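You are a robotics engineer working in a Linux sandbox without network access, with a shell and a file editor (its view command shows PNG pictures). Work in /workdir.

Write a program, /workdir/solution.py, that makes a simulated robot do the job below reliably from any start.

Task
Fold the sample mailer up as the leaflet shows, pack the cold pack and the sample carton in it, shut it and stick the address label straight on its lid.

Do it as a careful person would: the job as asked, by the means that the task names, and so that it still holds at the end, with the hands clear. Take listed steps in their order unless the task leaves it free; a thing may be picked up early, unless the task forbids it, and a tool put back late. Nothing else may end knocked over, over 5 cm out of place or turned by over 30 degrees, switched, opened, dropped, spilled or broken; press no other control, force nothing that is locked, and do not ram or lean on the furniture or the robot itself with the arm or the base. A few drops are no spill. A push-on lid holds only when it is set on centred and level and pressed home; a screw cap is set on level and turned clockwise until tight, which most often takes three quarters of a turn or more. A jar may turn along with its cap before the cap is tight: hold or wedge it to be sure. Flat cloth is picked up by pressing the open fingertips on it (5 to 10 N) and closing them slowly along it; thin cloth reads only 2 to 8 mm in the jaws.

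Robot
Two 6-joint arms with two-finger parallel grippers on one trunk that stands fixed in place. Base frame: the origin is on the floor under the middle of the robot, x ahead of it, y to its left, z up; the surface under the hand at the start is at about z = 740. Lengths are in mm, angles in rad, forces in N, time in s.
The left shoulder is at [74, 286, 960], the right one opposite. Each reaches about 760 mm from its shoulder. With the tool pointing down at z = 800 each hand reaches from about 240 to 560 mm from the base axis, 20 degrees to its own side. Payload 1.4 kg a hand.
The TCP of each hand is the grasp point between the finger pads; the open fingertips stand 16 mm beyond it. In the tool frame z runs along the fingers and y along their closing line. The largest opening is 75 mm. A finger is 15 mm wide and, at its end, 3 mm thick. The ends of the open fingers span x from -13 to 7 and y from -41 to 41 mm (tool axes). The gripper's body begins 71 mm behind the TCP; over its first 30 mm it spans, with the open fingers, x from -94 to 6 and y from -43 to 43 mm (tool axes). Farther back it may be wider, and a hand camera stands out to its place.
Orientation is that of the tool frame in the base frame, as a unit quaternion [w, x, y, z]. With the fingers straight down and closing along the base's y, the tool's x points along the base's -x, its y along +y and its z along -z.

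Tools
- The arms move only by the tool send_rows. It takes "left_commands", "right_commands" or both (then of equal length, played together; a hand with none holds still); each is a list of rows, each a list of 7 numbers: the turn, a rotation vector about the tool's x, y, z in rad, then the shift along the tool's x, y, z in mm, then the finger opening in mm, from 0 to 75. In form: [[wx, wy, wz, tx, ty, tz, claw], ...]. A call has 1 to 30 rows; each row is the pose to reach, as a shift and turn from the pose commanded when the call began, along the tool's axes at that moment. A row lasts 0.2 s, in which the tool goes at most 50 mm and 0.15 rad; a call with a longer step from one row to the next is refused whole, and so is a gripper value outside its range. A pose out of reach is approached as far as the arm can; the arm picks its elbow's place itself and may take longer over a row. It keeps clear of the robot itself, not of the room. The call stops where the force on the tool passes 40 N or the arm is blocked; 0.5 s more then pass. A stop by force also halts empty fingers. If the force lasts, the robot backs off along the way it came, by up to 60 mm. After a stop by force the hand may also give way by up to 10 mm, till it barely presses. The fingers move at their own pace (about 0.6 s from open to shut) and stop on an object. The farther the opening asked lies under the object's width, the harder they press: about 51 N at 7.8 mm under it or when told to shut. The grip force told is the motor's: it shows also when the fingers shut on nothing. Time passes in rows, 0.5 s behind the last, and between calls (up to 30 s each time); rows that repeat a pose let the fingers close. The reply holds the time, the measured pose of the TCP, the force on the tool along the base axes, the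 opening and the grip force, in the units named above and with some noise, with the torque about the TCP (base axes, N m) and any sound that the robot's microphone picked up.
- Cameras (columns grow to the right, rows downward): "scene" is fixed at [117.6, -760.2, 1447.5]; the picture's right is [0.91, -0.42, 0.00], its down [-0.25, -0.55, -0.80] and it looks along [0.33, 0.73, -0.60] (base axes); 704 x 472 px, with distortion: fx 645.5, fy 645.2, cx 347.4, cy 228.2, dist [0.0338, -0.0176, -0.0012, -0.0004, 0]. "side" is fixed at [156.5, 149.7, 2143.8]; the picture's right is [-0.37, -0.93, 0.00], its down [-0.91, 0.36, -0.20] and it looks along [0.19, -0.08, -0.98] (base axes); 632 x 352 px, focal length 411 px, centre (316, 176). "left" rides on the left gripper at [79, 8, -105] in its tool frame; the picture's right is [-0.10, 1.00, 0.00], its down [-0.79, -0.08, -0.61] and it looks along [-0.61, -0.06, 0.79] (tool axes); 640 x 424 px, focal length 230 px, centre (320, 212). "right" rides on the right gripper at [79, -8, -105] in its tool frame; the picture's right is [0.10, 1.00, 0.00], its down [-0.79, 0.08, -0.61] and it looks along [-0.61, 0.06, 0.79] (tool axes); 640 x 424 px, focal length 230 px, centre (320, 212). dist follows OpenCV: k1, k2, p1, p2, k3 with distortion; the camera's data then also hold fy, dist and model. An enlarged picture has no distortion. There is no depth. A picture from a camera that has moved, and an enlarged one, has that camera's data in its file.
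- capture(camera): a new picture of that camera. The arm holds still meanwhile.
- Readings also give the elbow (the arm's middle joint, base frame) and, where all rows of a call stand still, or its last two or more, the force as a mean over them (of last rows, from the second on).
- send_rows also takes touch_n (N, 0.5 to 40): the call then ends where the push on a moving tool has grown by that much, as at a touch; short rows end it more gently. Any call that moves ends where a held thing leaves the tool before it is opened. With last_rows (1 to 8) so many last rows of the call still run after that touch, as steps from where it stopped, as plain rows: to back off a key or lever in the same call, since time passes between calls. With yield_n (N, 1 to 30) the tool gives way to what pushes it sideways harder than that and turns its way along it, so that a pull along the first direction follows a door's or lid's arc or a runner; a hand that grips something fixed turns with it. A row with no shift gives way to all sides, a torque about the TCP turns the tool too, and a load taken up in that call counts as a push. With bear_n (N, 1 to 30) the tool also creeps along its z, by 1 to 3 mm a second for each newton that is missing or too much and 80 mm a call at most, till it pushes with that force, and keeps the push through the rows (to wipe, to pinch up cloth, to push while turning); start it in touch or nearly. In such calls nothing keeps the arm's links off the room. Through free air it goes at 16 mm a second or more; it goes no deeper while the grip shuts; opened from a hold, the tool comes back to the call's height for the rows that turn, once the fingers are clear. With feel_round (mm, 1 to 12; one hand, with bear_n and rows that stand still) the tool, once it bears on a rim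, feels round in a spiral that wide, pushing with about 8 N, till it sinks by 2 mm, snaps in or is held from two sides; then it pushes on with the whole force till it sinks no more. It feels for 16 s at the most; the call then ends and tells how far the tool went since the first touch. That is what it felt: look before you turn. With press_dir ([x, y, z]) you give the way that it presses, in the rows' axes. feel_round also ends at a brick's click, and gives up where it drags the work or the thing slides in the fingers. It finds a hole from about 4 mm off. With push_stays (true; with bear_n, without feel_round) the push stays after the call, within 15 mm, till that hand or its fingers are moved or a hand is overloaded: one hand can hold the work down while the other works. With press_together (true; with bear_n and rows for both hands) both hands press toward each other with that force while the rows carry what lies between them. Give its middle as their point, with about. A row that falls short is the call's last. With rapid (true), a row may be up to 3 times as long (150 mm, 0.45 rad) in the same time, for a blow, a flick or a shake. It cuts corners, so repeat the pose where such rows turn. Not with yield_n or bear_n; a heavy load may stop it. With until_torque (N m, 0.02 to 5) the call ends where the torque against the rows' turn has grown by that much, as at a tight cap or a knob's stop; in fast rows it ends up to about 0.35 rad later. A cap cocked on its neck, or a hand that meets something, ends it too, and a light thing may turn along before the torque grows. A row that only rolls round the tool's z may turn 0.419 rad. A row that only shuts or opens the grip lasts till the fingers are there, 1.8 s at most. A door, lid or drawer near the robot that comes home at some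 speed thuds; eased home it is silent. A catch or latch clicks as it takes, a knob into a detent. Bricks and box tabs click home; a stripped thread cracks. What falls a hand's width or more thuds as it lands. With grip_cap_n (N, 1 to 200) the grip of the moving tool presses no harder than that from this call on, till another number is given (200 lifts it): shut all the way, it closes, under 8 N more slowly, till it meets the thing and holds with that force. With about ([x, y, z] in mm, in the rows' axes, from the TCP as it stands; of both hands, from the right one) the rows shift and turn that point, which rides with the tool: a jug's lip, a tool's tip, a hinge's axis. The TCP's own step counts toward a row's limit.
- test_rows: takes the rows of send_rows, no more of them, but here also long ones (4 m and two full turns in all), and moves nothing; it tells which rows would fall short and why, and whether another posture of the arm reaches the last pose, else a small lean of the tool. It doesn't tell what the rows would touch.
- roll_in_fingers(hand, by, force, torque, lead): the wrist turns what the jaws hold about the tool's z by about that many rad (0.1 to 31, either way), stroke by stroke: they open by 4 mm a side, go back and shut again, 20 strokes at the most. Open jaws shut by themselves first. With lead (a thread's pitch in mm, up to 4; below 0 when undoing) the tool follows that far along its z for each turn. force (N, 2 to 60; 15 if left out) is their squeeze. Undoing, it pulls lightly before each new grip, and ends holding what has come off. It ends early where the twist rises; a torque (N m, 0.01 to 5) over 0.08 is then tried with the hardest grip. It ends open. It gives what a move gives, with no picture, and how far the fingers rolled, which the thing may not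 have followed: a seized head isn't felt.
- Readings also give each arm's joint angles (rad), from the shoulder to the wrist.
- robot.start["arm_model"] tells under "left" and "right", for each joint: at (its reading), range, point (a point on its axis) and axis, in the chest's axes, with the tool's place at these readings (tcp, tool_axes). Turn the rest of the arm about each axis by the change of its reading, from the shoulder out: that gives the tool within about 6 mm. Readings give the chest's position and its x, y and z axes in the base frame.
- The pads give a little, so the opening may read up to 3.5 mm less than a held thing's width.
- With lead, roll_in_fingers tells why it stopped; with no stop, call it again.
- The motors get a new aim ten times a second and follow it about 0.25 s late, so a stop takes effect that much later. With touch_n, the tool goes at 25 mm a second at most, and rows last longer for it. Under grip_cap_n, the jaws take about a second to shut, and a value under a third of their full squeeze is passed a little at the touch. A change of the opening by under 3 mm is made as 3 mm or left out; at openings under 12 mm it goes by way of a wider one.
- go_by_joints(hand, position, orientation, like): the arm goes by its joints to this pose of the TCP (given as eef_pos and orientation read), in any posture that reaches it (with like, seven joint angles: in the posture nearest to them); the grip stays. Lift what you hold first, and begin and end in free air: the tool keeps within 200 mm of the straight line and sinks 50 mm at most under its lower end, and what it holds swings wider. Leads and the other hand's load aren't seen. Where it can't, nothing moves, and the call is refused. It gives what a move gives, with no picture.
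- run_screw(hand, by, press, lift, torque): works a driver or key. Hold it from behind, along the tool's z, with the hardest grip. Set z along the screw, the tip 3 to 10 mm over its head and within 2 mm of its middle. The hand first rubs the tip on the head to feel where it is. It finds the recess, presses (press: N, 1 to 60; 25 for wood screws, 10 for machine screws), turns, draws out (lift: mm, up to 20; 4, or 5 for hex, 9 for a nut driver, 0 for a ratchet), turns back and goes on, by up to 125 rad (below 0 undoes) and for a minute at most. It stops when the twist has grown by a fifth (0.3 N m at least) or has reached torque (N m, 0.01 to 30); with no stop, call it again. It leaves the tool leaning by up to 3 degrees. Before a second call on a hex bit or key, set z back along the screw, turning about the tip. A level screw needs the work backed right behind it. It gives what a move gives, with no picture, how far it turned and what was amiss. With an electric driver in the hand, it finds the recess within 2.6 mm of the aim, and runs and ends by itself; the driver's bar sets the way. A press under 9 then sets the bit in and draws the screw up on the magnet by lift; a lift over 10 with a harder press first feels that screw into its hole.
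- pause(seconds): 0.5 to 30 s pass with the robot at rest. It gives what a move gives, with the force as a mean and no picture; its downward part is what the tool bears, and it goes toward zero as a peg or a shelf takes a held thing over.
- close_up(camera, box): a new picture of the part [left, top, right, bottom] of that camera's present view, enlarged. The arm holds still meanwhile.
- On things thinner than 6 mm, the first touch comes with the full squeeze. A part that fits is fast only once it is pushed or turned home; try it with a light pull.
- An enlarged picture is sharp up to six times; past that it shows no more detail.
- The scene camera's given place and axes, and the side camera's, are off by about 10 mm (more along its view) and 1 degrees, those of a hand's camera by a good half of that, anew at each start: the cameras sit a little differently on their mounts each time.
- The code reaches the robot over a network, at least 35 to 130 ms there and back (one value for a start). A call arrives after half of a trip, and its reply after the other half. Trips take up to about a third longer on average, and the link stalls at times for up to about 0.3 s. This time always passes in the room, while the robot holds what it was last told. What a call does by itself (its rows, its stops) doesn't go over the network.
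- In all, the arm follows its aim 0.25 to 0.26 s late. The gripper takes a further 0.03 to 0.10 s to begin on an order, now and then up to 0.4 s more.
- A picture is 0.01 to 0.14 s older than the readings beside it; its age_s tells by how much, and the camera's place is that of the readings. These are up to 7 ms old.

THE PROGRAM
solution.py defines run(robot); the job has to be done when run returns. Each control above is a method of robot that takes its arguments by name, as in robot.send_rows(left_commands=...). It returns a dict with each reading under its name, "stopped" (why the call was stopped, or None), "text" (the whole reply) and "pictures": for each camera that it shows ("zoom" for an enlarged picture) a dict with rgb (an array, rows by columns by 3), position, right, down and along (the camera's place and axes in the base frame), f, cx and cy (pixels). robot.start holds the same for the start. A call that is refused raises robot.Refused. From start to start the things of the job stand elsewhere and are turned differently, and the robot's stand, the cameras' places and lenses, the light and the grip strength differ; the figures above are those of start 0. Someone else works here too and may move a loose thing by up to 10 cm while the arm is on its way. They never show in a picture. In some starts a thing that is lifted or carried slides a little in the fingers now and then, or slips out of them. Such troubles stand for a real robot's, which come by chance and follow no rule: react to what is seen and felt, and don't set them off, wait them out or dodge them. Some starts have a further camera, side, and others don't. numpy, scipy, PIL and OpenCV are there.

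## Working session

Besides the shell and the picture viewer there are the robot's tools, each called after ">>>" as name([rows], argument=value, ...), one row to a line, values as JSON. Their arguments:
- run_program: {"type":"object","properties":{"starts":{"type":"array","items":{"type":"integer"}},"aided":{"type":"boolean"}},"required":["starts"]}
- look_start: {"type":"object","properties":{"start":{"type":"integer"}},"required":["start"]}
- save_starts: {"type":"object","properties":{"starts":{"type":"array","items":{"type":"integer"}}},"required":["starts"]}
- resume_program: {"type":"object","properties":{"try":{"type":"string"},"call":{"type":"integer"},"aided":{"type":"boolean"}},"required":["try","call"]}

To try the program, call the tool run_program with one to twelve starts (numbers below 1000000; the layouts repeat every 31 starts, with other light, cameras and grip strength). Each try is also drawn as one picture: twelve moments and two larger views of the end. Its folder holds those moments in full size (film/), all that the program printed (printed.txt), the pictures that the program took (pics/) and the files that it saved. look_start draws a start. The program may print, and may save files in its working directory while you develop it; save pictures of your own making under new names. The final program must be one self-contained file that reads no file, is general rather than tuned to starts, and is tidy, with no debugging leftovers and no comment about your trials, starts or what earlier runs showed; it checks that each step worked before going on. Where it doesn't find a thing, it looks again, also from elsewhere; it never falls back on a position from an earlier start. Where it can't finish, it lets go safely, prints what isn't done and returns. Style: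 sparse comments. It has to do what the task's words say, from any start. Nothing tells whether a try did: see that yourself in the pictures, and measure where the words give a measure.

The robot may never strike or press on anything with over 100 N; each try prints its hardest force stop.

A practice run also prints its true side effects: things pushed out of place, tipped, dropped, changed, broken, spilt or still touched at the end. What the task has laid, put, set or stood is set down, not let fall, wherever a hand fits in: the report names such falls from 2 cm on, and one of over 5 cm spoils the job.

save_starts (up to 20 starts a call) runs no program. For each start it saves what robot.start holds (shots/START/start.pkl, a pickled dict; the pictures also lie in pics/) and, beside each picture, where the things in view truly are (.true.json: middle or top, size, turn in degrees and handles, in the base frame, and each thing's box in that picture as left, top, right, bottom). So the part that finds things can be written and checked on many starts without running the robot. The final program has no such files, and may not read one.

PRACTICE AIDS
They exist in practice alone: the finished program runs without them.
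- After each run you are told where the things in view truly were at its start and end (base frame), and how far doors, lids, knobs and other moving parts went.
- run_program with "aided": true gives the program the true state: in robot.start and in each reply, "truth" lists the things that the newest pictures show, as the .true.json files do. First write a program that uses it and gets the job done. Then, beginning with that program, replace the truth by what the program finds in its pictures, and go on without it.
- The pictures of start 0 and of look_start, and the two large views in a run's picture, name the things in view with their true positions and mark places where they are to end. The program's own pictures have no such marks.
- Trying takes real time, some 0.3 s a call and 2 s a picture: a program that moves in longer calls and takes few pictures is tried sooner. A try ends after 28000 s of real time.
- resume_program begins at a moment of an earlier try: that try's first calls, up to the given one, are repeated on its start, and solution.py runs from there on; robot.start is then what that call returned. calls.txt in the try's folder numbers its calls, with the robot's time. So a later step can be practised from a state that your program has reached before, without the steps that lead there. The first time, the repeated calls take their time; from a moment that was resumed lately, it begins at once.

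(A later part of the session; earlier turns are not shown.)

```bash
cd /workdir && cat src/l_label.py
```

```text
# ---------------------------------------------------------------- the label

LABEL_PLACE = shift(15, 0, 65.5)
# Edges of the label, by the heading toward them, with the slopes at which it can be set down on each.
EDGES = {90: (24, 30), 0: (15, 20, 25), 180: (15, 20, 25)}


def label_grip(heading, roll, slope=0):
    """The hand's pose in the frame of the label: at the middle of its free edge or, from the side, at a corner."""
    c = np.cos(np.radians(heading))
    corner = (14 * c - 45 * np.sign(c), -10 - 9 * c * c if c * roll > 0 else -13, 0)
    return tool(corner if abs(c) > 0.4 else (0, -10, 0), heading, 90 - slope, roll)


def edge_middle(edge, inset=0):
    return rz(edge)[:, 0] * (45 - inset, 22 - inset, 0)


def tilted_label(edge, slope, height=0):
    """The label's pose in the mailer's frame, with this edge over its place on the lid."""
    return raised(LABEL_PLACE, height) @ about(edge_middle(edge), rot(np.radians(slope) * np.cross(UP, rz(edge)[:, 0])))


def bedded(edge, slope, grip):
    """The hand's pose, a little open, once it has let the label down as far as the lower finger goes."""
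    T = tilted_label(edge, slope) @ shift(0, 0, 6) @ grip
    low = tilted_label(edge, 5) @ grip
    return shift(*(low - tilted_label(edge, slope) @ grip)[:2, 3], LABEL_PLACE[2, 3] + 1 - tf(T, hull(12)[:24])[:, 2].min()) @ T


def drawn_out(low, pin, length=36, height=15):
    """Where the hand gets as it draws straight away from the pin."""
    return shift(*length * unit((low[:3, 3] - pin) * (1, 1, 0)) + height * UP) @ low


def comfort(easy):
    return min(0.5, easy, 3 * easy - 0.4) + 0.1 * easy


def takings(b):
    """The best ways to take the label, with the fingers as level as they can be: rating, hand, heading, roll, slope."""
    solids, options = [TABLETOP] + b.room.solids() + mailer_solids(b.M, b.angles), []
    for hand in HANDS:
        for roll, headings in ((90, range(25, 181, 5)), (-90, range(-5, 156, 5))):
            for heading in headings:
                poses = {slope: b.things[LABEL] @ label_grip(heading, roll, slope) for slope in range(3, 34, 3)}
                rating, slope = best((comfort(ease(hand, [T, backed(T, 30)], solids, hull(30, 80))) - slope / 32, slope)
                                     for slope, T in poses.items())
                options.append((rating, hand, heading, roll, slope))
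    return sorted(options, reverse=True)[:30]


def presses(point, edge, claw):
    """Ways to set the fingertips down on a point of the lid, side by side along an edge of the label: merit, pose, opening."""
    return [(-abs(tilt) / 300, tool(point, edge + flip, tilt) @ shift(-tilt / 6, 0, 0), claw)
            for tilt in (0, 12, -12, 24, -24, 36) for flip in (0, 180)]


def pins(edge, slope):
    """Ways to pin the label by the edge that it stands on."""
    places = [tf(tilted_label(edge, slope), edge_middle(edge, 12) + (x, 0, 0)) for x in ((0, 28, -28) if edge == 90 else (0,))]
    return presses(places[0], edge, 44 if edge == 90 else 20) + [
        (-0.1 - tilt / 400, tool(place, heading, tilt, roll) @ shift(-6, 0, 0), 0)
        for tilt in (20, 40) for roll in (0, 60, -60) for place in places for heading in range(0, 360, 30)]


def easiest(hand, M, options, solids):
    """The best of such ways with the mailer at M: rating, pose, opening."""
    found = -9, None, 0
    for merit, T, claw in options:
        if 1 + merit > found[0]:
            found = best([found, (merit + ease(hand, [M @ T, raised(M @ T, 40)], solids, hull(claw, 40)), M @ T, claw)])
    return found


def laying_room(arm, M, grip, edge, slope):
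    """Boxes round the arm as it sets the label down and as it has drawn out."""
    out = drawn_out(bedded(edge, slope, grip), tf(LABEL_PLACE, edge_middle(edge, 12)))
    return [box for T in (tilted_label(edge, slope) @ grip, out) for box in arm.solids(arm.solve(M @ T), 12)]


def plan_label(b, M, ways):
    """How easily the label goes to the lid at M; the way to take it, the edge to set down and the slope for that."""
    solids, options, found = [TABLETOP] + b.room.solids() + mailer_solids(M, b.angles), [], (-99,)
    for taking, hand, heading, roll, slope in ways:
        grip = label_grip(heading, roll)
        for edge in (edge for edge in EDGES if abs(edge - heading) < 65):
            for tilt in EDGES[edge]:
                above, low = M @ tilted_label(edge, tilt, 25) @ grip, M @ bedded(edge, tilt, grip)
                easy = min(ease(hand, [above, low], solids, hull(12, 80)), distances(tf(low, hull(12, 24)), solids) / 3)
                merit = -tilt / 200 - 0.1 * (edge == 90) - 0.4 * (tilt > 25)
                options.append((taking + comfort(easy) + merit, (hand, heading, roll, slope), edge, tilt))
    for rating, (hand, heading, roll, slope), edge, tilt in sorted(options, reverse=True)[:40]:
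        if rating + comfort(0.6) > found[0]:
            beside = laying_room(b.rig.arms[hand], M, label_grip(heading, roll), edge, tilt)
            pinning = easiest(other(hand), M, pins(edge, tilt), solids + beside)[0]
            found = best([found, (rating + comfort(min(0.6, pinning - 0.2)), (hand, heading, roll, slope), edge, tilt)])
    return found


def pushed_on(M, hand, length):
    """Where the shut mailer gets when the hand pushes its own end of the front wall on by this length."""
    return M @ shift(0, length, 0) @ about((-62 * SIDE[hand], -60, 0), rz(-0.3 * length * SIDE[hand]))


def turn_mailer(b, ways):
    """Turns the shut mailer toward the hand that is to lay the label, if that makes it easier; tells whether it has."""
    options = [(plan_label(b, b.M, ways)[0] + 0.15, None, 0)]
    for hand in HANDS:
        for pushes in ((30,), (60,), (60, 30), (60, 60)):
            M = functools.reduce(lambda M, length: pushed_on(M, hand, length), pushes, b.M)
            if distances(mailer_points(M, b.angles), b.room.solids()) > 25:
                options.append((plan_label(b, M, ways)[0] - sum(pushes) / 600, hand, pushes[0]))
    _, hand, length = best(options)
    if hand:
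        start = tool((-62, -82, 35), 0, 35)
        b.approach(hand, 0, raised(start, 55), to(start, 10))
        b.do(hand, [to(shift(0, 18 + length, 0) @ start, 5, (0, 1, 0), hold=1), to(start, 12), to(raised(start, 55), 20)])
        b.M = pushed_on(b.M, hand, length)
        b.look(HANDS)
    return hand is not None


def peel_label(b, hand, heading, roll, slope):
    T = b.things[LABEL] @ label_grip(heading, roll, slope)
    b.travel(other(hand), park(other(hand)))
    b.travel(hand, backed(T, 32), 30)
    for goal in (backed(T, 32), T):
        b.rig.follow(hand, [to(goal, 6, hold=1)], free=True)
        if apart(b.rig.tip(hand), goal)[0] > 12:
            b.rig.follow(hand, [to(raised(backed(T, 40), 30), 12)])
            b.look(HANDS)
            raise Miss(f"something is in the {hand} hand's way")
        b.rig.settle(hand, 1.5)
    b.rig.follow(hand, [to(claw=14, hold=2), to(claw=0, hold=5)])
    b.rig.follow(hand, [to(raised(T, 10), 2), to(raised(backed(T, 15), 45), 6)])


def drooping(grip, sag):
    """Points round the label as it hangs on both sides of the fingers; sag is that of an 80 mm length."""
    x, y = edge_points([rectangle(-45, 45, -22, 22)], 5)[0].T
    out = x - grip[0, 3]
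    free = 45 - grip[0, 3] * np.sign(out)
    slope = sag * out * (6 * free ** 2 - 4 * free * abs(out) + out ** 2) / (3 * 80 ** 4)
    return np.c_[x - 0.57 * slope ** 2 * out, y, -slope * out]


def fit_held(view, tip, grip):
    """The hand's pose in the frame of the label that it holds, from the label's outline; None where that does not show."""
    T = tip @ inv(grip)
    scale = apart(T, view.pose)[0] / view.focal[0]
    disc = cv2.getStructuringElement(cv2.MORPH_ELLIPSE, (2 * int(5 / scale) + 1,) * 2)
    mask = cv2.morphologyEx(view.mask("white").astype(np.uint8), cv2.MORPH_CLOSE, disc)
    field = scale * (cv2.distanceTransform(1 - mask, cv2.DIST_L2, 5) - cv2.distanceTransform(mask, cv2.DIST_L2, 5))

    def misses(v):
        return sample(field, view.project(tf(T @ flat(*v[:3], 0), drooping(grip, v[3]))))

    v, firmness = vec(0, 0, 0, 9), np.diag([0.05, 0.05, 0.1, 0.01])
    for reach in np.repeat((20, 10, 5, 2, 1), 4):
        r = misses(v)
        J = np.stack([misses(v + e) - misses(v - e) for e in np.eye(4) / 2], 1)
        w = 1 / (1 + (r / reach) ** 2) ** 2
        v -= np.linalg.solve(J.T @ (J * w[:, None]) + firmness, J.T @ (w * r) + firmness @ (v - (0, 0, 0, 9)))
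    return inv(flat(*v[:3], 0)) @ grip if np.mean(abs(misses(v)) < 1) > 0.6 else None


def bring_label(b, hand, grip, above):
    """Carries the label to this pose over the lid; gives the grip as the other hand's camera shows it, else None."""
    for _ in range(3):
        if b.carry(hand, b.M @ above @ grip, tf(inv(grip), corners_of(LABEL)), 0) and b.lies_still():
            break
        b.rig.follow(hand, [to(raised(b.rig.arms[hand].goal, 30), 12)], free=True)
        b.look([other(hand)])
    for headings in ((15, 0, 30, 45), (-30, -15, -45)):
        b.lookout(other(hand), headings)
        view = b.rig.zoom(other(hand), tf(b.rig.tip(hand) @ inv(grip), 1.9 * corners_of(LABEL)))
        seen = view and fit_held(view, b.rig.tip(hand), grip)
        if seen is not None:
            return seen
    return None


def press_label(b, hand, options, beside=()):
    """Sets the fingertips down on the label in the easiest of these ways; tells whether they bear on it."""
    rating, T, claw = easiest(hand, b.M, options, [*b.solids(hand), *beside])
    if rating < -0.4:
        return False
    b.travel(hand, raised(T, 35), claw)
    b.rig.follow(hand, [to(raised(T, 9), 8, hold=1)], free=True)
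    b.rig.settle(hand, 2)
    return b.rig.follow(hand, [to(T, 2), to(force=-5 * UP, hold=1), to(force=-9 * UP, hold=2)])


def counter_turn(edge, grip):
    """On its long edge the label slews toward the fingers' heading as it is let down; this turn makes up for that."""
    heading = np.degrees(np.arctan2(grip[1, 2], grip[0, 2]))
    return about(LABEL_PLACE[:3, 3], rz(np.clip((75 - heading) / 17, -2.5, 2.5) if edge == 90 else 0))


def lay_label(b, hand, grip, edge, tilt):
    """Sets the label down on its edge, where the other hand pins it while the fingers let it down and draw out."""
    M, touching, helper = b.M @ counter_turn(edge, grip), tilted_label(edge, tilt), other(hand)
    b.rig.follow(hand, [to(M @ raised(touching, 17) @ grip, 4, hold=1)], free=True)
    b.rig.settle(hand, 1.5)
    b.rig.follow(hand, [to(M @ touching @ grip, 2, hold=1)])
    options, beside = pins(edge, tilt), laying_room(b.rig.arms[hand], M, grip, edge, tilt)
    while not press_label(b, helper, options, beside):
        b.rig.follow(helper, [to(raised(b.rig.tip(helper), 30), 12)])
        options = [option for option in options if option[2] == 0 and apart(b.M @ option[1], b.rig.tip(helper))[1] > 0.5]
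        if easiest(helper, b.M, options, b.solids(helper))[0] < 0:
            raise Trouble("the label cannot be pinned down")
    low = M @ bedded(edge, tilt, grip)
    b.rig.follow(hand, [to(M @ touching @ shift(0, 0, 6) @ grip, 3, claw=12, hold=3), to(low, 2, hold=1)])
    b.rig.follow(helper, [to(raised(b.rig.arms[helper].goal, -4), 2, -9 * UP, hold=2)])
    pin = b.rig.tip(helper)[:3, 3]
    b.rig.follow(hand, [to(drawn_out(low, pin, 30, 0), 2, hold=1), to(drawn_out(low, pin), 8)])
    b.lift_off(helper)
    for leaving in (helper, hand):
        b.travel(leaving, park(leaving))


def label_on_lid(b, hands):
    """The label's pose in the mailer's frame if it lies on the lid, else None."""
    b.look(hands)
    for hand in hands:
        for headings in ((15, 0, 30, 45), (-30, -15, -45)):
            b.lookout(hand, headings)
            seen = sight_near(b, hand, LABEL, b.M @ LABEL_PLACE)
            if seen is not None:
                return flat(*(inv(b.M) @ seen)[:2, 3], wrap(yaw_of(inv(b.M) @ seen), 180), LABEL_PLACE[2, 3])
    return None


def rub_label(b, hand, place):
    for y, claw in ((0, 0), (0, 36), (-12, 68), (12, 68)):
        press_label(b, hand, presses(tf(place, (0, y, 0.5)), 90, claw))
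        b.lift_off(hand)


@insisting("the label did not come onto the lid")
def stick_label(b):
    for last in (False, False, True):
        find(b, LABEL)
        ways = takings(b)
        if last or not turn_mailer(b, ways):
            break
    _, (hand, heading, roll, slope), edge, tilt = plan_label(b, b.M, ways)
    peel_label(b, hand, heading, roll, slope)
    grip = label_grip(heading, roll)
    for first in (True, False, False):
        seen = bring_label(b, hand, grip, tilted_label(edge, tilt, 32))
        if seen is None and not first:
            break
        grip = grip if seen is None else seen
        lay_label(b, hand, grip, edge, tilt)
        place = label_on_lid(b, [other(hand)])
        if place is not None:
            break
    b.travel(hand, park(hand))
    rub_label(b, other(hand), LABEL_PLACE if place is None else place)
    place = label_on_lid(b, HANDS)
    if place is not None and abs(yaw_of(place)) > 6:
        raise Trouble("the label does not lie straight on the lid")
    return place is not None
```

```bash
cd /workdir && cat src/g_bench.py src/b_arm.py; cat dev/build.py
```

```text
# ---------------------------------------------------------------- working on the mailer

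# N mm a degree that the creases take while they spring.
STIFF = {"front": 5.5, "back": 5.5, "lid": 4.7, "tuck": 4.4, "ear": 1.7, "outer": 3.5, "top": 3.5, "inner": 3.5, "wing": 3.2}
FINGER = np.array([(x, s * (3 + 0.2 * d), -d) for d in range(0, 50, 2) for s in (-1, 1) for x in (7, 0, -8 - 0.2 * d)], float)


def insisting(failure, tries=3):
    """Makes a step that tells whether it has worked be repeated until it has."""
    def wrap_step(step):
        @functools.wraps(step)
        def repeated(*args):
            for _ in range(tries):
                with contextlib.suppress(Miss):
                    if step(*args):
                        return
            raise Trouble(failure)
        return repeated
    return wrap_step


def other(hand):
    return HANDS[hand == "left"]


def hinged(y, angle):
    return about((0, y, 0), rx(angle))


def against(panel, angles, x, y, *attitude):
    """The pose in which the shut fingers touch the panel's outer face at this place."""
    T = tool(spot(panel, angles, x, y, 0), *attitude)
    F = frame(panel, angles)
    points, outline = tf(inv(F) @ T, FINGER), PANELS[panel][3].astype(np.float32)
    depth = max([z for x, y, z in points if cv2.pointPolygonTest(outline, (x, y), False) >= 0], default=0)
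    return shift(*(-depth * F[:3, 2])) @ T


class Bench:
    """Moves given in the mailer's frame for the left hand; the right hand makes their mirror image."""

    def __init__(self, robot):
        self.rig, self.room = Rig(robot), Room()
        self.M, self.angles = None, dict.fromkeys(CREASES, 0.0)
        self.survey, self.things = Survey(self.rig), {}
        self.stages, self.sites, self.swept, self.stage = None, None, None, 0
        self.watching, self.pull, self.fetching = set(), 2.0, False

    def moment(self, crease, angle):
        """What it takes to bend a crease this far from where it rests."""
        return STIFF[crease.split()[-1]] * max(0, min(angle - self.angles[crease], 0.443 * angle + 5))

    def bent(self, crease, angle):
        """Notes the set that a crease keeps after being bent this far."""
        self.angles[crease] = max(self.angles[crease], 0.557 * (angle - 9))

    def axes(self, hand):
        return self.M[:3, :3] * (SIDE[hand], 1, 1)

    def place(self, hand, T):
        return self.M @ for_hand(hand, T)

    def tip(self, hand):
        return for_hand(hand, inv(self.M) @ self.rig.tip(hand))

    def goal(self, hand):
        return for_hand(hand, inv(self.M) @ self.rig.arms[hand].goal)

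    def gap(self, hand):
        return self.rig.arms[hand].gap

    def pinches(self, hand):
        """Whether the shut fingers have card between them."""
        return self.rig.arms[hand].claw == 0 and 1 < self.gap(hand) < 12

    def do(self, hand, legs, free=False, braced=False, **options):
        """Follows legs; when braced, the other hand pushes back as it holds the mailer."""
        legs = [(None if T is None else self.place(hand, T), step, self.axes(hand) @ force, claw, hold)
                for T, step, force, claw, hold in legs]
        return self.rig.follow(hand, legs, free, other(hand) if braced else None, **options)

    def solids(self, hand, but=None):
        """All that this hand has to keep clear of."""
        return [TABLETOP] + self.room.solids(but) + mailer_solids(self.M, self.angles) + self.rig.arms[other(hand)].solids()

    def carry(self, hand, T, load=None, claw=None):
        """Takes the hand through free air to a pose given in the base frame; tells whether it has got there."""
        arm, idle, self.watching = self.rig.arms[hand], self.watching - {hand}, set()
        for watcher in idle:
            self.travel(watcher, park(watcher))
        if arm.astray:
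            with contextlib.suppress(self.rig.robot.Refused):
                self.rig.jump(hand, arm.goal)
        arm.trim, gap = np.zeros(6), round(max(arm.gap, claw or 0))
        way = plan_way(hand, arm.goal, T, self.solids(hand), gap, load)
        done = self.rig.follow(hand, [to(P, 0, claw=claw) for P in way] + [to()], free=True)
        if abs(arm.command - arm.q).max() > 0.07:
            arm.goal, arm.astray, done = arm.true(), True, False
        return done

    def travel(self, hand, T, claw=None):
        there = max(apart(T, self.rig.arms[hand].goal)) < 0.01 and claw in (None, self.rig.arms[hand].claw)
        if not (there or self.carry(hand, T, claw=claw) or self.carry(hand, T, claw=claw)):
            raise Trouble(f"the {hand} hand was stopped on its way")

    def held(self):
        return any(arm.force.any() or self.pinches(hand) for hand, arm in self.rig.arms.items())

    def lies_still(self):
        """Whether the cameras, as they now stand, show the mailer where it was."""
        M, _, share = fit_mailer(self.pictures(35), self.M, self.angles, ())
        distance, turn = apart(M, self.M)
        return share > 0.52 and distance < 5 and turn < 0.045

    def approach(self, hand, claw, start, *legs):
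        """Travels to a pose in the mailer's frame, makes sure that the mailer is still there, and goes on in free air."""
        for last in (False, True):
            if not self.held():
                fetch(self, 35)
            self.travel(hand, self.place(hand, start), claw)
            if last or self.held() or self.lies_still():
                break
            self.look([hand])
        if not self.do(hand, legs, free=True) or apart(self.tip(hand), self.goal(hand))[0] > 12:
            self.do(hand, [to(leg[0], 12) for leg in legs[-2::-1] if leg[0] is not None] + [to(start, 15)])
            self.look([hand])
            raise Miss(f"something is in the {hand} hand's way")

    def eased(self, hand):
        """Legs that take the push off."""
        return [to(force=self.axes(hand).T @ self.rig.arms[hand].force * 0.4), to()]

    def hold(self, hand, T, force):
        """Sets the shut fingers down at T and bears on it; where they slip off, they come down farther in."""
        self.lift_off(hand)
        for _ in range(3):
            with contextlib.suppress(Miss):
                self.approach(hand, 0, raised(T, 45), to(raised(T, 12), 20, hold=1))
                self.rig.settle(hand, 2)
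                borne = self.do(hand, [to(T, 4), to(force=-force / 2 * UP), to(force=-force * UP, hold=1)])
                sunk = T[2, 3] - self.tip(hand)[2, 3]
                if borne and sunk < 18:
                    return sunk
                self.do(hand, [to(self.tip(hand)), to(raised(self.tip(hand), sunk + 30), 12)])
                T = shift(2.5, 0, 0) @ T
        raise Trouble("the mailer could not be held down")

    def lift_off(self, hand, height=30):
        if self.rig.arms[hand].force.any():
            self.do(hand, self.eased(hand) + [to(raised(self.goal(hand), height), 12)])

    def let_go(self, hand, claw=30, distance=75):
        self.do(hand, self.eased(hand) + [to(claw=claw, hold=3), to(backed(self.goal(hand), distance), 12)], grip_cap_n=200)

    def sweep(self, hand, stages, step=5):
        """Follows stages of (pose, panel axes, push in those axes), adding what the push falls short."""
        extra = np.zeros(3)
        for stage in stages:
            self.do(hand, [to(T, step, R @ (push + extra)) for T, R, push in stage], braced=True)
            _, R, push = stage[-1]
            short = R.T @ self.axes(hand).T @ self.rig.shortfall(hand)
            extra = np.clip(extra + 0.8 * short, (-2, -2, -0.6 * push[2]), (2, 2, 2 + 0.6 * push[2]))

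    def next_stage(self):
        self.stage += 1

    def off_site(self, within):
        distance, turn = apart(self.M, self.sites[self.stage])
        return max(distance, 180 * turn) > within

    def shove(self, hand, press=12):
        """Takes the mailer to its site with the hand that grips it; tells whether the hand still has it."""
        site = self.sites[self.stage]
        for _ in range(2):
            if self.off_site(9) and self.pinches(hand):
                self.travel(other(hand), park(other(hand)))
                grip = pose(self.goal(hand)[:3, :3], self.tip(hand)[:3, 3])
                there = for_hand(hand, inv(self.M) @ site @ for_hand(hand, grip))
                self.do(hand, self.eased(hand) + [to(raised(grip, 5), 3), to(raised(there, 5), 7, hold=1)])
                self.M = site if self.pinches(hand) else between(self.M, site, 0.5)
                if self.pinches(hand):
                    self.rig.settle(hand, 2)
                    self.do(hand, [to(grip, 3, hold=1), to(force=-press * UP, hold=1)])
                    self.look([other(hand)])
        return self.pinches(hand)

    def move_on(self, hand, take, press=12):
        """Brings the mailer to the site of the next stage. Where it slips from the hand, it is taken anew."""
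        self.next_stage()
        for _ in range(3):
            if self.shove(hand, press):
                return self.do(hand, [to(force=-press * UP, hold=1)])
            self.let_go(hand, 38)
            self.look(HANDS, "front")
            take(self, hand)
        raise Trouble("the mailer slips from the fingers")

    def lookout(self, hand, headings=(15, 30, 0, 45)):
        """Takes the hand to where its camera sees the mailer from the side and above."""
        options = [(0.1, park(hand))]
        for k, heading in enumerate(headings):
            for back, height in ((105, 215), (140, 200), (70, 250), (200, 190)):
                T = self.place(hand, shift(0, 20, 0) @ pose(rz(heading)) @ tool((-back, 0, height), 0, 22))
                options.append((ease(hand, [T], self.solids(hand), hull(60)) - k / 30 - abs(back - 105) / 700, T))
        T, watching, self.watching = best(options)[1], self.watching, set()
        if apart(T, self.rig.arms[hand].goal)[0] > 30:
            self.carry(hand, T, claw=60)
        self.watching = watching | {hand}

    def pictures(self, room, loose=()):
        sprung = {**self.angles, "lid": 0} if "lid" in loose else self.angles
        shapes = [mailer_points(self.M, angles) for angles in (self.angles, sprung)]
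        points = np.vstack([np.vstack(shapes) + d for d in room * np.vstack([np.eye(3), -np.eye(3)[:2]])])
        return [view for view in (self.rig.zoom(name, points) for name in (*HANDS, *self.rig.mounts)) if view]

    def look(self, hands, *loose):
        """Finds the mailer's place and angles anew; the hands named are free to go and look.

        With no hand free, unclear pictures leave all as it was expected.
        """
        for far, headings in ((False, (15, 30, 0, 45)), (True, (15, 30, 0, 45)), (True, (60, 75, 45))):
            for hand in hands:
                self.lookout(hand, headings)
            M, angles, share = fit_mailer(self.pictures(130 if far else 35, loose), self.M, self.angles, loose, far)
            if share > 0.52:
                self.M, self.angles = M, angles
            if share > 0.52 or not hands:
                return
        raise Trouble("the mailer does not lie as expected")


class StandIn:
    """A rig that moves nothing, on which all goes well, and which notes the poses asked of it."""

    def __init__(self):
        self.arms, self.poses, self.heard = {hand: Arm(hand) for hand in HANDS}, [], ""
        for hand, arm in self.arms.items():
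            arm.goal = park(hand)

    def follow(self, hand, legs, *_, **__):
        arm = self.arms[hand]
        for T, _, force, claw, _ in legs:
            arm.goal, arm.claw = arm.goal if T is None else T, arm.claw if claw is None else claw
            arm.force, arm.gap, self.heard = force, max(arm.claw, CARD), "click"
            if not any(h == hand and max(apart(P, arm.goal) * vec(1, 100)) < 14 for h, P, _ in self.poses):
                self.poses.append((hand, arm.goal, round(arm.claw)))
        return True

    def tip(self, hand):
        return self.arms[hand].goal

    def shortfall(self, _):
        return np.zeros(3)

    def settle(self, *_):
        pass

    def wait(self, _):
        pass


class Rehearsal(Bench):
    """Goes through the folding without the robot, to learn the poses of each stage and the room that it takes."""

    def __init__(self, steps):
        self.rig, self.M, self.angles, self.stage = StandIn(), np.eye(4), dict.fromkeys(CREASES, 0.0), 0
        self.stages, self.fetching = [(self.rig.poses, mailer_points(self.M, self.angles))], False
        for step in steps:
            step(self)

    def next_stage(self):
        self.rig.poses = [(hand, arm.goal, round(arm.claw)) for hand, arm in self.rig.arms.items() if arm.force.any()]
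        self.stages.append((self.rig.poses, mailer_points(self.M, self.angles)))

    def off_site(self, _):
        return False

    def shove(self, *_):
        return True

    def lies_still(self):
        return True

    def travel(self, hand, T, claw=None):
        self.rig.follow(hand, [to(T, claw=claw)])

    def lookout(self, *_):
        pass

    def look(self, *_):
        pass

# ---------------------------------------------------------------- motion

FLEX = np.radians([0, 0.05, 0.1, 0.38, 0.6, 0])
LASH = np.radians([0.175, 0.11, 0.03, 0.095, 0.125, 0.12])


class Arm:
    """One arm: its calibration, and commands that lead the joints by their friction."""

    def __init__(self, hand):
        self.hand = hand
        self.offsets = np.zeros(6)
        self.base = np.eye(4)
        self.mount = camera_mount(hand)
        self.friction, self.trim = np.ones(6), np.zeros(6)
        self.bias = vec(0, -4, 2, 0, 0, 0) / 1000
        self.sense = np.zeros(6)
        self.claw, self.astray = 75.0, False
        self.q = self.aim = self.command = self.goal = None
        self.force = np.zeros(3)
        self.gap = 75.0

    def band(self, q):
        return self.friction * vec(7, 3 + 2.2 * abs(gravity(self.hand, q)[1]), 13, 15, 14.5, 15.5) / 1000 + self.trim

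    def error(self, q, sense):
        return self.offsets + FLEX * gravity(self.hand, q) - LASH * sense

    def true(self, q=None):
        q = self.q if q is None else q
        return self.base @ forward(self.hand, q + self.error(q, self.sense))

    def solids(self, q=None, gap=None):
        """Boxes round the fingers, the gripper, its camera and the links."""
        q, half = self.q if q is None else q, (gap or self.gap) / 2
        T, frames = self.true(q), [self.base @ F for F in links(self.hand, q + self.error(q, self.sense))[0]]
        fingers = [solid(T, (back, s * (half - 1), -far), (8, s * (half + thick), -near)) for s in (-1, 1)
                   for back, thick, near, far in ((-18, 8, -1, 18), (-40, 14, 18, 42), (-80, 22, 42, 87))]
        return fingers + [
            solid(T, (-94, -52, -125), (6, 52, -80)), solid(T, (-80, -36, -230), (-8, 36, -125)),
            solid(T, (6, -22, -138), (96, 22, -108)), solid(frames[3], (230, -38, 220), (325, 38, 360)),
            solid(frames[2], (-20, -38, 240), (290, 38, 360)), solid(frames[1], (-25, -45, -40), (65, 45, 290))]

    def solve(self, T):
        q = posture(self.hand, inv(self.base) @ T)
        return q - self.error(q, 0)

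    def lead(self, T, force):
        """The joint command that brings the tip to T and makes it push with the force."""
        q = self.solve(T)
        step = q + LASH * self.sense - self.aim
        self.sense = np.where(step * self.sense < -0.0015, -self.sense, np.where(self.sense == 0, np.sign(step), self.sense))
        q = q + LASH * self.sense
        self.aim = np.where((q - self.aim) * self.sense > 0, q, self.aim)
        self.goal, self.force = T, force
        push = jacobian(self.hand, q) @ force / STIFFNESS
        return np.clip(q + self.band(q) * self.sense + self.bias + push, LOW + 0.005, HIGH - 0.005)

    def learn(self, travel):
        """Refines the friction of the joints that have just run freely."""
        lag = self.command - self.q
        wrong = lag - self.band(self.q) * self.sense - self.bias
        ran = (travel * self.sense > 0.02) & (abs(wrong) < 0.02)
        self.friction += np.where(ran, 0.15 * wrong * self.sense * self.friction / self.band(self.q), 0)
        self.bias += np.where(ran, 0.15 * wrong, 0)


class Rig:
    """Both arms and the cameras."""

    def __init__(self, robot):
        self.robot = robot
        self.arms = {hand: Arm(hand) for hand in HANDS}
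        self.mounts = {name: np.eye(4) for name in robot.start["pictures"] if name not in HANDS}
        self.gains = {name: grey_gains(picture["rgb"]) for name, picture in robot.start["pictures"].items()}
        self.heard = ""
        self.take(robot.start)
        for hand, arm in self.arms.items():
            arm.aim = arm.command = arm.q
            arm.goal = arm.true()
        self.lenses = {name: View(picture, name, self) for name, picture in robot.start["pictures"].items()}

    def take(self, reply):
        self.reply = reply
        self.heard += "".join(row for row in reply["text"].splitlines() if row.startswith("heard"))
        for hand, arm in self.arms.items():
            arm.q = np.delete(reply[hand + "_joint angles"], 2)
            arm.gap = reply[hand + "_finger_gap"]

    def tip(self, hand):
        return self.arms[hand].true()

    def shortfall(self, hand):
        """The force that would still be needed to bring the tip to its goal."""
        arm = self.arms[hand]
        J = jacobian(hand, arm.q)
        give = 1000 * J.T @ (J / STIFFNESS[:, None])
        return np.linalg.solve(give + 1.5 * np.eye(3), (arm.goal - arm.true())[:3, 3])

    def jump(self, hand, T):
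        """Goes by the joints; this also tells the commanded pose anew."""
        arm = self.arms[hand]
        q = arm.solve(T)
        tcp = forward(hand, q) @ inv(TIP)
        self.take(self.robot.go_by_joints(
            hand=hand, position=tcp[:3, 3].tolist(), like=np.insert(q, 2, 0).tolist(),
            orientation=np.roll(Rotation.from_matrix(tcp[:3, :3]).as_quat(), 1).tolist()))
        arm.command, arm.aim, arm.goal, arm.force = q, arm.q, T, np.zeros(3)
        arm.sense, arm.astray = np.sign(q - arm.q), False

    def send(self, commands, **options):
        """Plays joint commands, each with an opening, as rows of both hands together."""
        count = max(len(c) for c in commands.values())
        last = {hand: (self.arms[hand].command, self.arms[hand].claw) for hand in commands}
        steps = []
        for i in range(count):
            now = {hand: c[min(i, len(c) - 1)] for hand, c in commands.items()}
            spans = [apart(forward(h, last[h][0]) @ inv(TIP), forward(h, now[h][0]) @ inv(TIP)) for h in now]
            n = int(max(max(d / 46, a / 0.138) for d, a in spans)) + 1
            for k in range(1, n + 1):
                steps.append({h: (last[h][0] + (now[h][0] - last[h][0]) * k / n, now[h][1]) for h in now})
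            last = now
        for i in range(0, len(steps), 30):
            chunk, rows = steps[i:i + 30], {}
            for hand in commands:
                origin = TIP @ inv(forward(hand, self.arms[hand].command))
                moves = [(origin @ forward(hand, s[hand][0]) @ inv(TIP), s[hand][1]) for s in chunk]
                rows[hand + "_commands"] = [[*rotvec(D[:3, :3]).tolist(), *D[:3, 3].tolist(), float(c)] for D, c in moves]
            self.take(self.robot.send_rows(**rows, **options))
            for hand in commands:
                self.arms[hand].command, self.arms[hand].claw = chunk[-1][hand]
            if self.reply["stopped"]:
                return self.recover(steps[i:])
            short = [self.arms[hand] for hand in commands if f"{hand} hand out of reach" in self.reply["text"]]
            for arm in short:
                arm.command = arm.q + arm.band(arm.q) * arm.sense + arm.bias
                arm.aim, arm.goal, arm.astray = arm.q, arm.true(), True
            if short:
                return False
        return True

    def recover(self, steps):
        """After a stop both arms are told where they are. The steps go on if only a thing has left the fingers."""
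        slip = re.search(r"row (\d+).*left the tool", self.reply["stopped"])
        rest = steps[min(int(slip[1]), len(steps) - 1):] if slip else [{}]
        commands = {hand: [step.get(hand, (arm.command, arm.claw)) for step in rest] for hand, arm in self.arms.items()}
        for hand, arm in self.arms.items():
            arm.command, arm.astray = arm.q, True
            if not slip and hand in steps[0]:
                arm.aim, arm.goal = arm.q, arm.true()
        return bool(slip) and self.send(commands)

    def follow(self, hand, legs, free=False, brace=None, **options):
        """Moves the hand through legs made by to(); the hand named as brace pushes back."""
        arm, rows, pushes = self.arms[hand], [], []
        arm.aim, claw = arm.q if free else arm.aim, arm.claw
        for T, step, force, opening, hold in legs:
            T = arm.goal if T is None else T
            claw, begin = claw if opening is None else opening, arm.force
            poses = line(arm.goal, T, step, min(0.11, 0.02 + 0.006 * step)) if step else swing(hand, arm.goal, T)
            poses = poses if len(poses) > 1 or np.linalg.norm(force - begin) < 4 else poses * 2
            for i, P in enumerate(poses):
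                rows.append((arm.lead(P, begin + (force - begin) * (i + 1) / len(poses)), claw))
                pushes.append(arm.force)
            rows += rows[-1:] * hold
            pushes += pushes[-1:] * hold
        commands = {hand: rows}
        if brace:
            holder = self.arms[brace]
            commands[brace] = [(holder.lead(holder.goal, vec(*(-0.55 * push[:2]), holder.force[2])), holder.claw)
                               for push in pushes]
        done = self.send(commands, **options)
        if done and free:
            arm.learn(rows[-1][0] - rows[max(0, len(rows) - 4)][0])
        return done

    def settle(self, hand, within=1.0):
        """Takes out what is left of the error in free air, with each joint's friction as it shows right here."""
        arm = self.arms[hand]
        for _ in range(3):
            if np.linalg.norm(arm.true()[:3, 3] - arm.goal[:3, 3]) < within:
                break
            band = arm.band(arm.q) - arm.trim
            arm.trim = np.clip((arm.command - arm.q - arm.bias) * arm.sense - band, -0.45 * band, 0.6 * band)
            arm.aim = arm.q
            self.send({hand: [(arm.lead(arm.goal, arm.force), arm.claw)] * 2})

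    def wait(self, seconds):
        self.take(self.robot.pause(seconds=seconds))

    def look(self, camera):
        return View(self.robot.capture(camera=camera)["pictures"][camera], camera, self)

    def zoom(self, camera, points):
        """An enlarged picture that takes in the points, or None where the camera does not face them."""
        lens = self.lenses[camera]
        place = self.tip(camera) @ self.arms[camera].mount if camera in HANDS else self.mounts[camera] @ lens.told
        X = tf(inv(place), points)
        uv, size = lens.pixels(X), vec(*lens.size)
        if np.mean((X[:, 2] > 20) & lens.inside(uv)) < 0.2:
            return None
        low, high = np.clip(uv.min(0), 0, size), np.clip(uv.max(0), 0, size)
        half = size * np.clip(((high - low) / size).max(), 0.2, 1) / 2
        middle = np.clip((low + high) / 2, half, size - half)
        box = np.r_[middle - half, middle + half].round().astype(int).tolist()
        return View(self.robot.close_up(camera=camera, box=box)["pictures"]["zoom"], camera, self)


def to(T=None, step=30, force=(0, 0, 0), claw=None, hold=0):
    """A leg of a path: its end, mm a row (0: by the joints), the push at its end, the opening, rows of rest."""
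    return T, step, vec(*force), claw, hold

import sys,glob,base64,zlib
# build.py                      -> the plain program
# build.py dev [flags] [ck.pkl] [extra.py] -> with the development overlay
s=''.join(open(f).read() for f in sorted(glob.glob('/workdir/src/?_*.py')))
if len(sys.argv)>1:
    a=sys.argv[2:];ck=[x for x in a if x.endswith('.pkl')];ex=[x for x in a if x.endswith('.py')]
    s=s.replace("if step(*args):","if logged(step, args):")
    s=s.replace("agreed = misfit <","print('misfit %.2f sights'%misfit,len(self.sights));agreed = misfit <")
    s+='\nFLAGS=%r\n'%dict((x+'=1').split('=')[:2] for x in a if x not in ck+ex)
    s+='STATE=%r\n'%(base64.b64encode(zlib.compress(open(ck[0],'rb').read())).decode() if ck else None)
    s+=open('/workdir/dev/harness.py').read()+''.join(open(x).read() for x in ex)
compile(s,'solution.py','exec');open('/workdir/solution.py','w').write(s)
```

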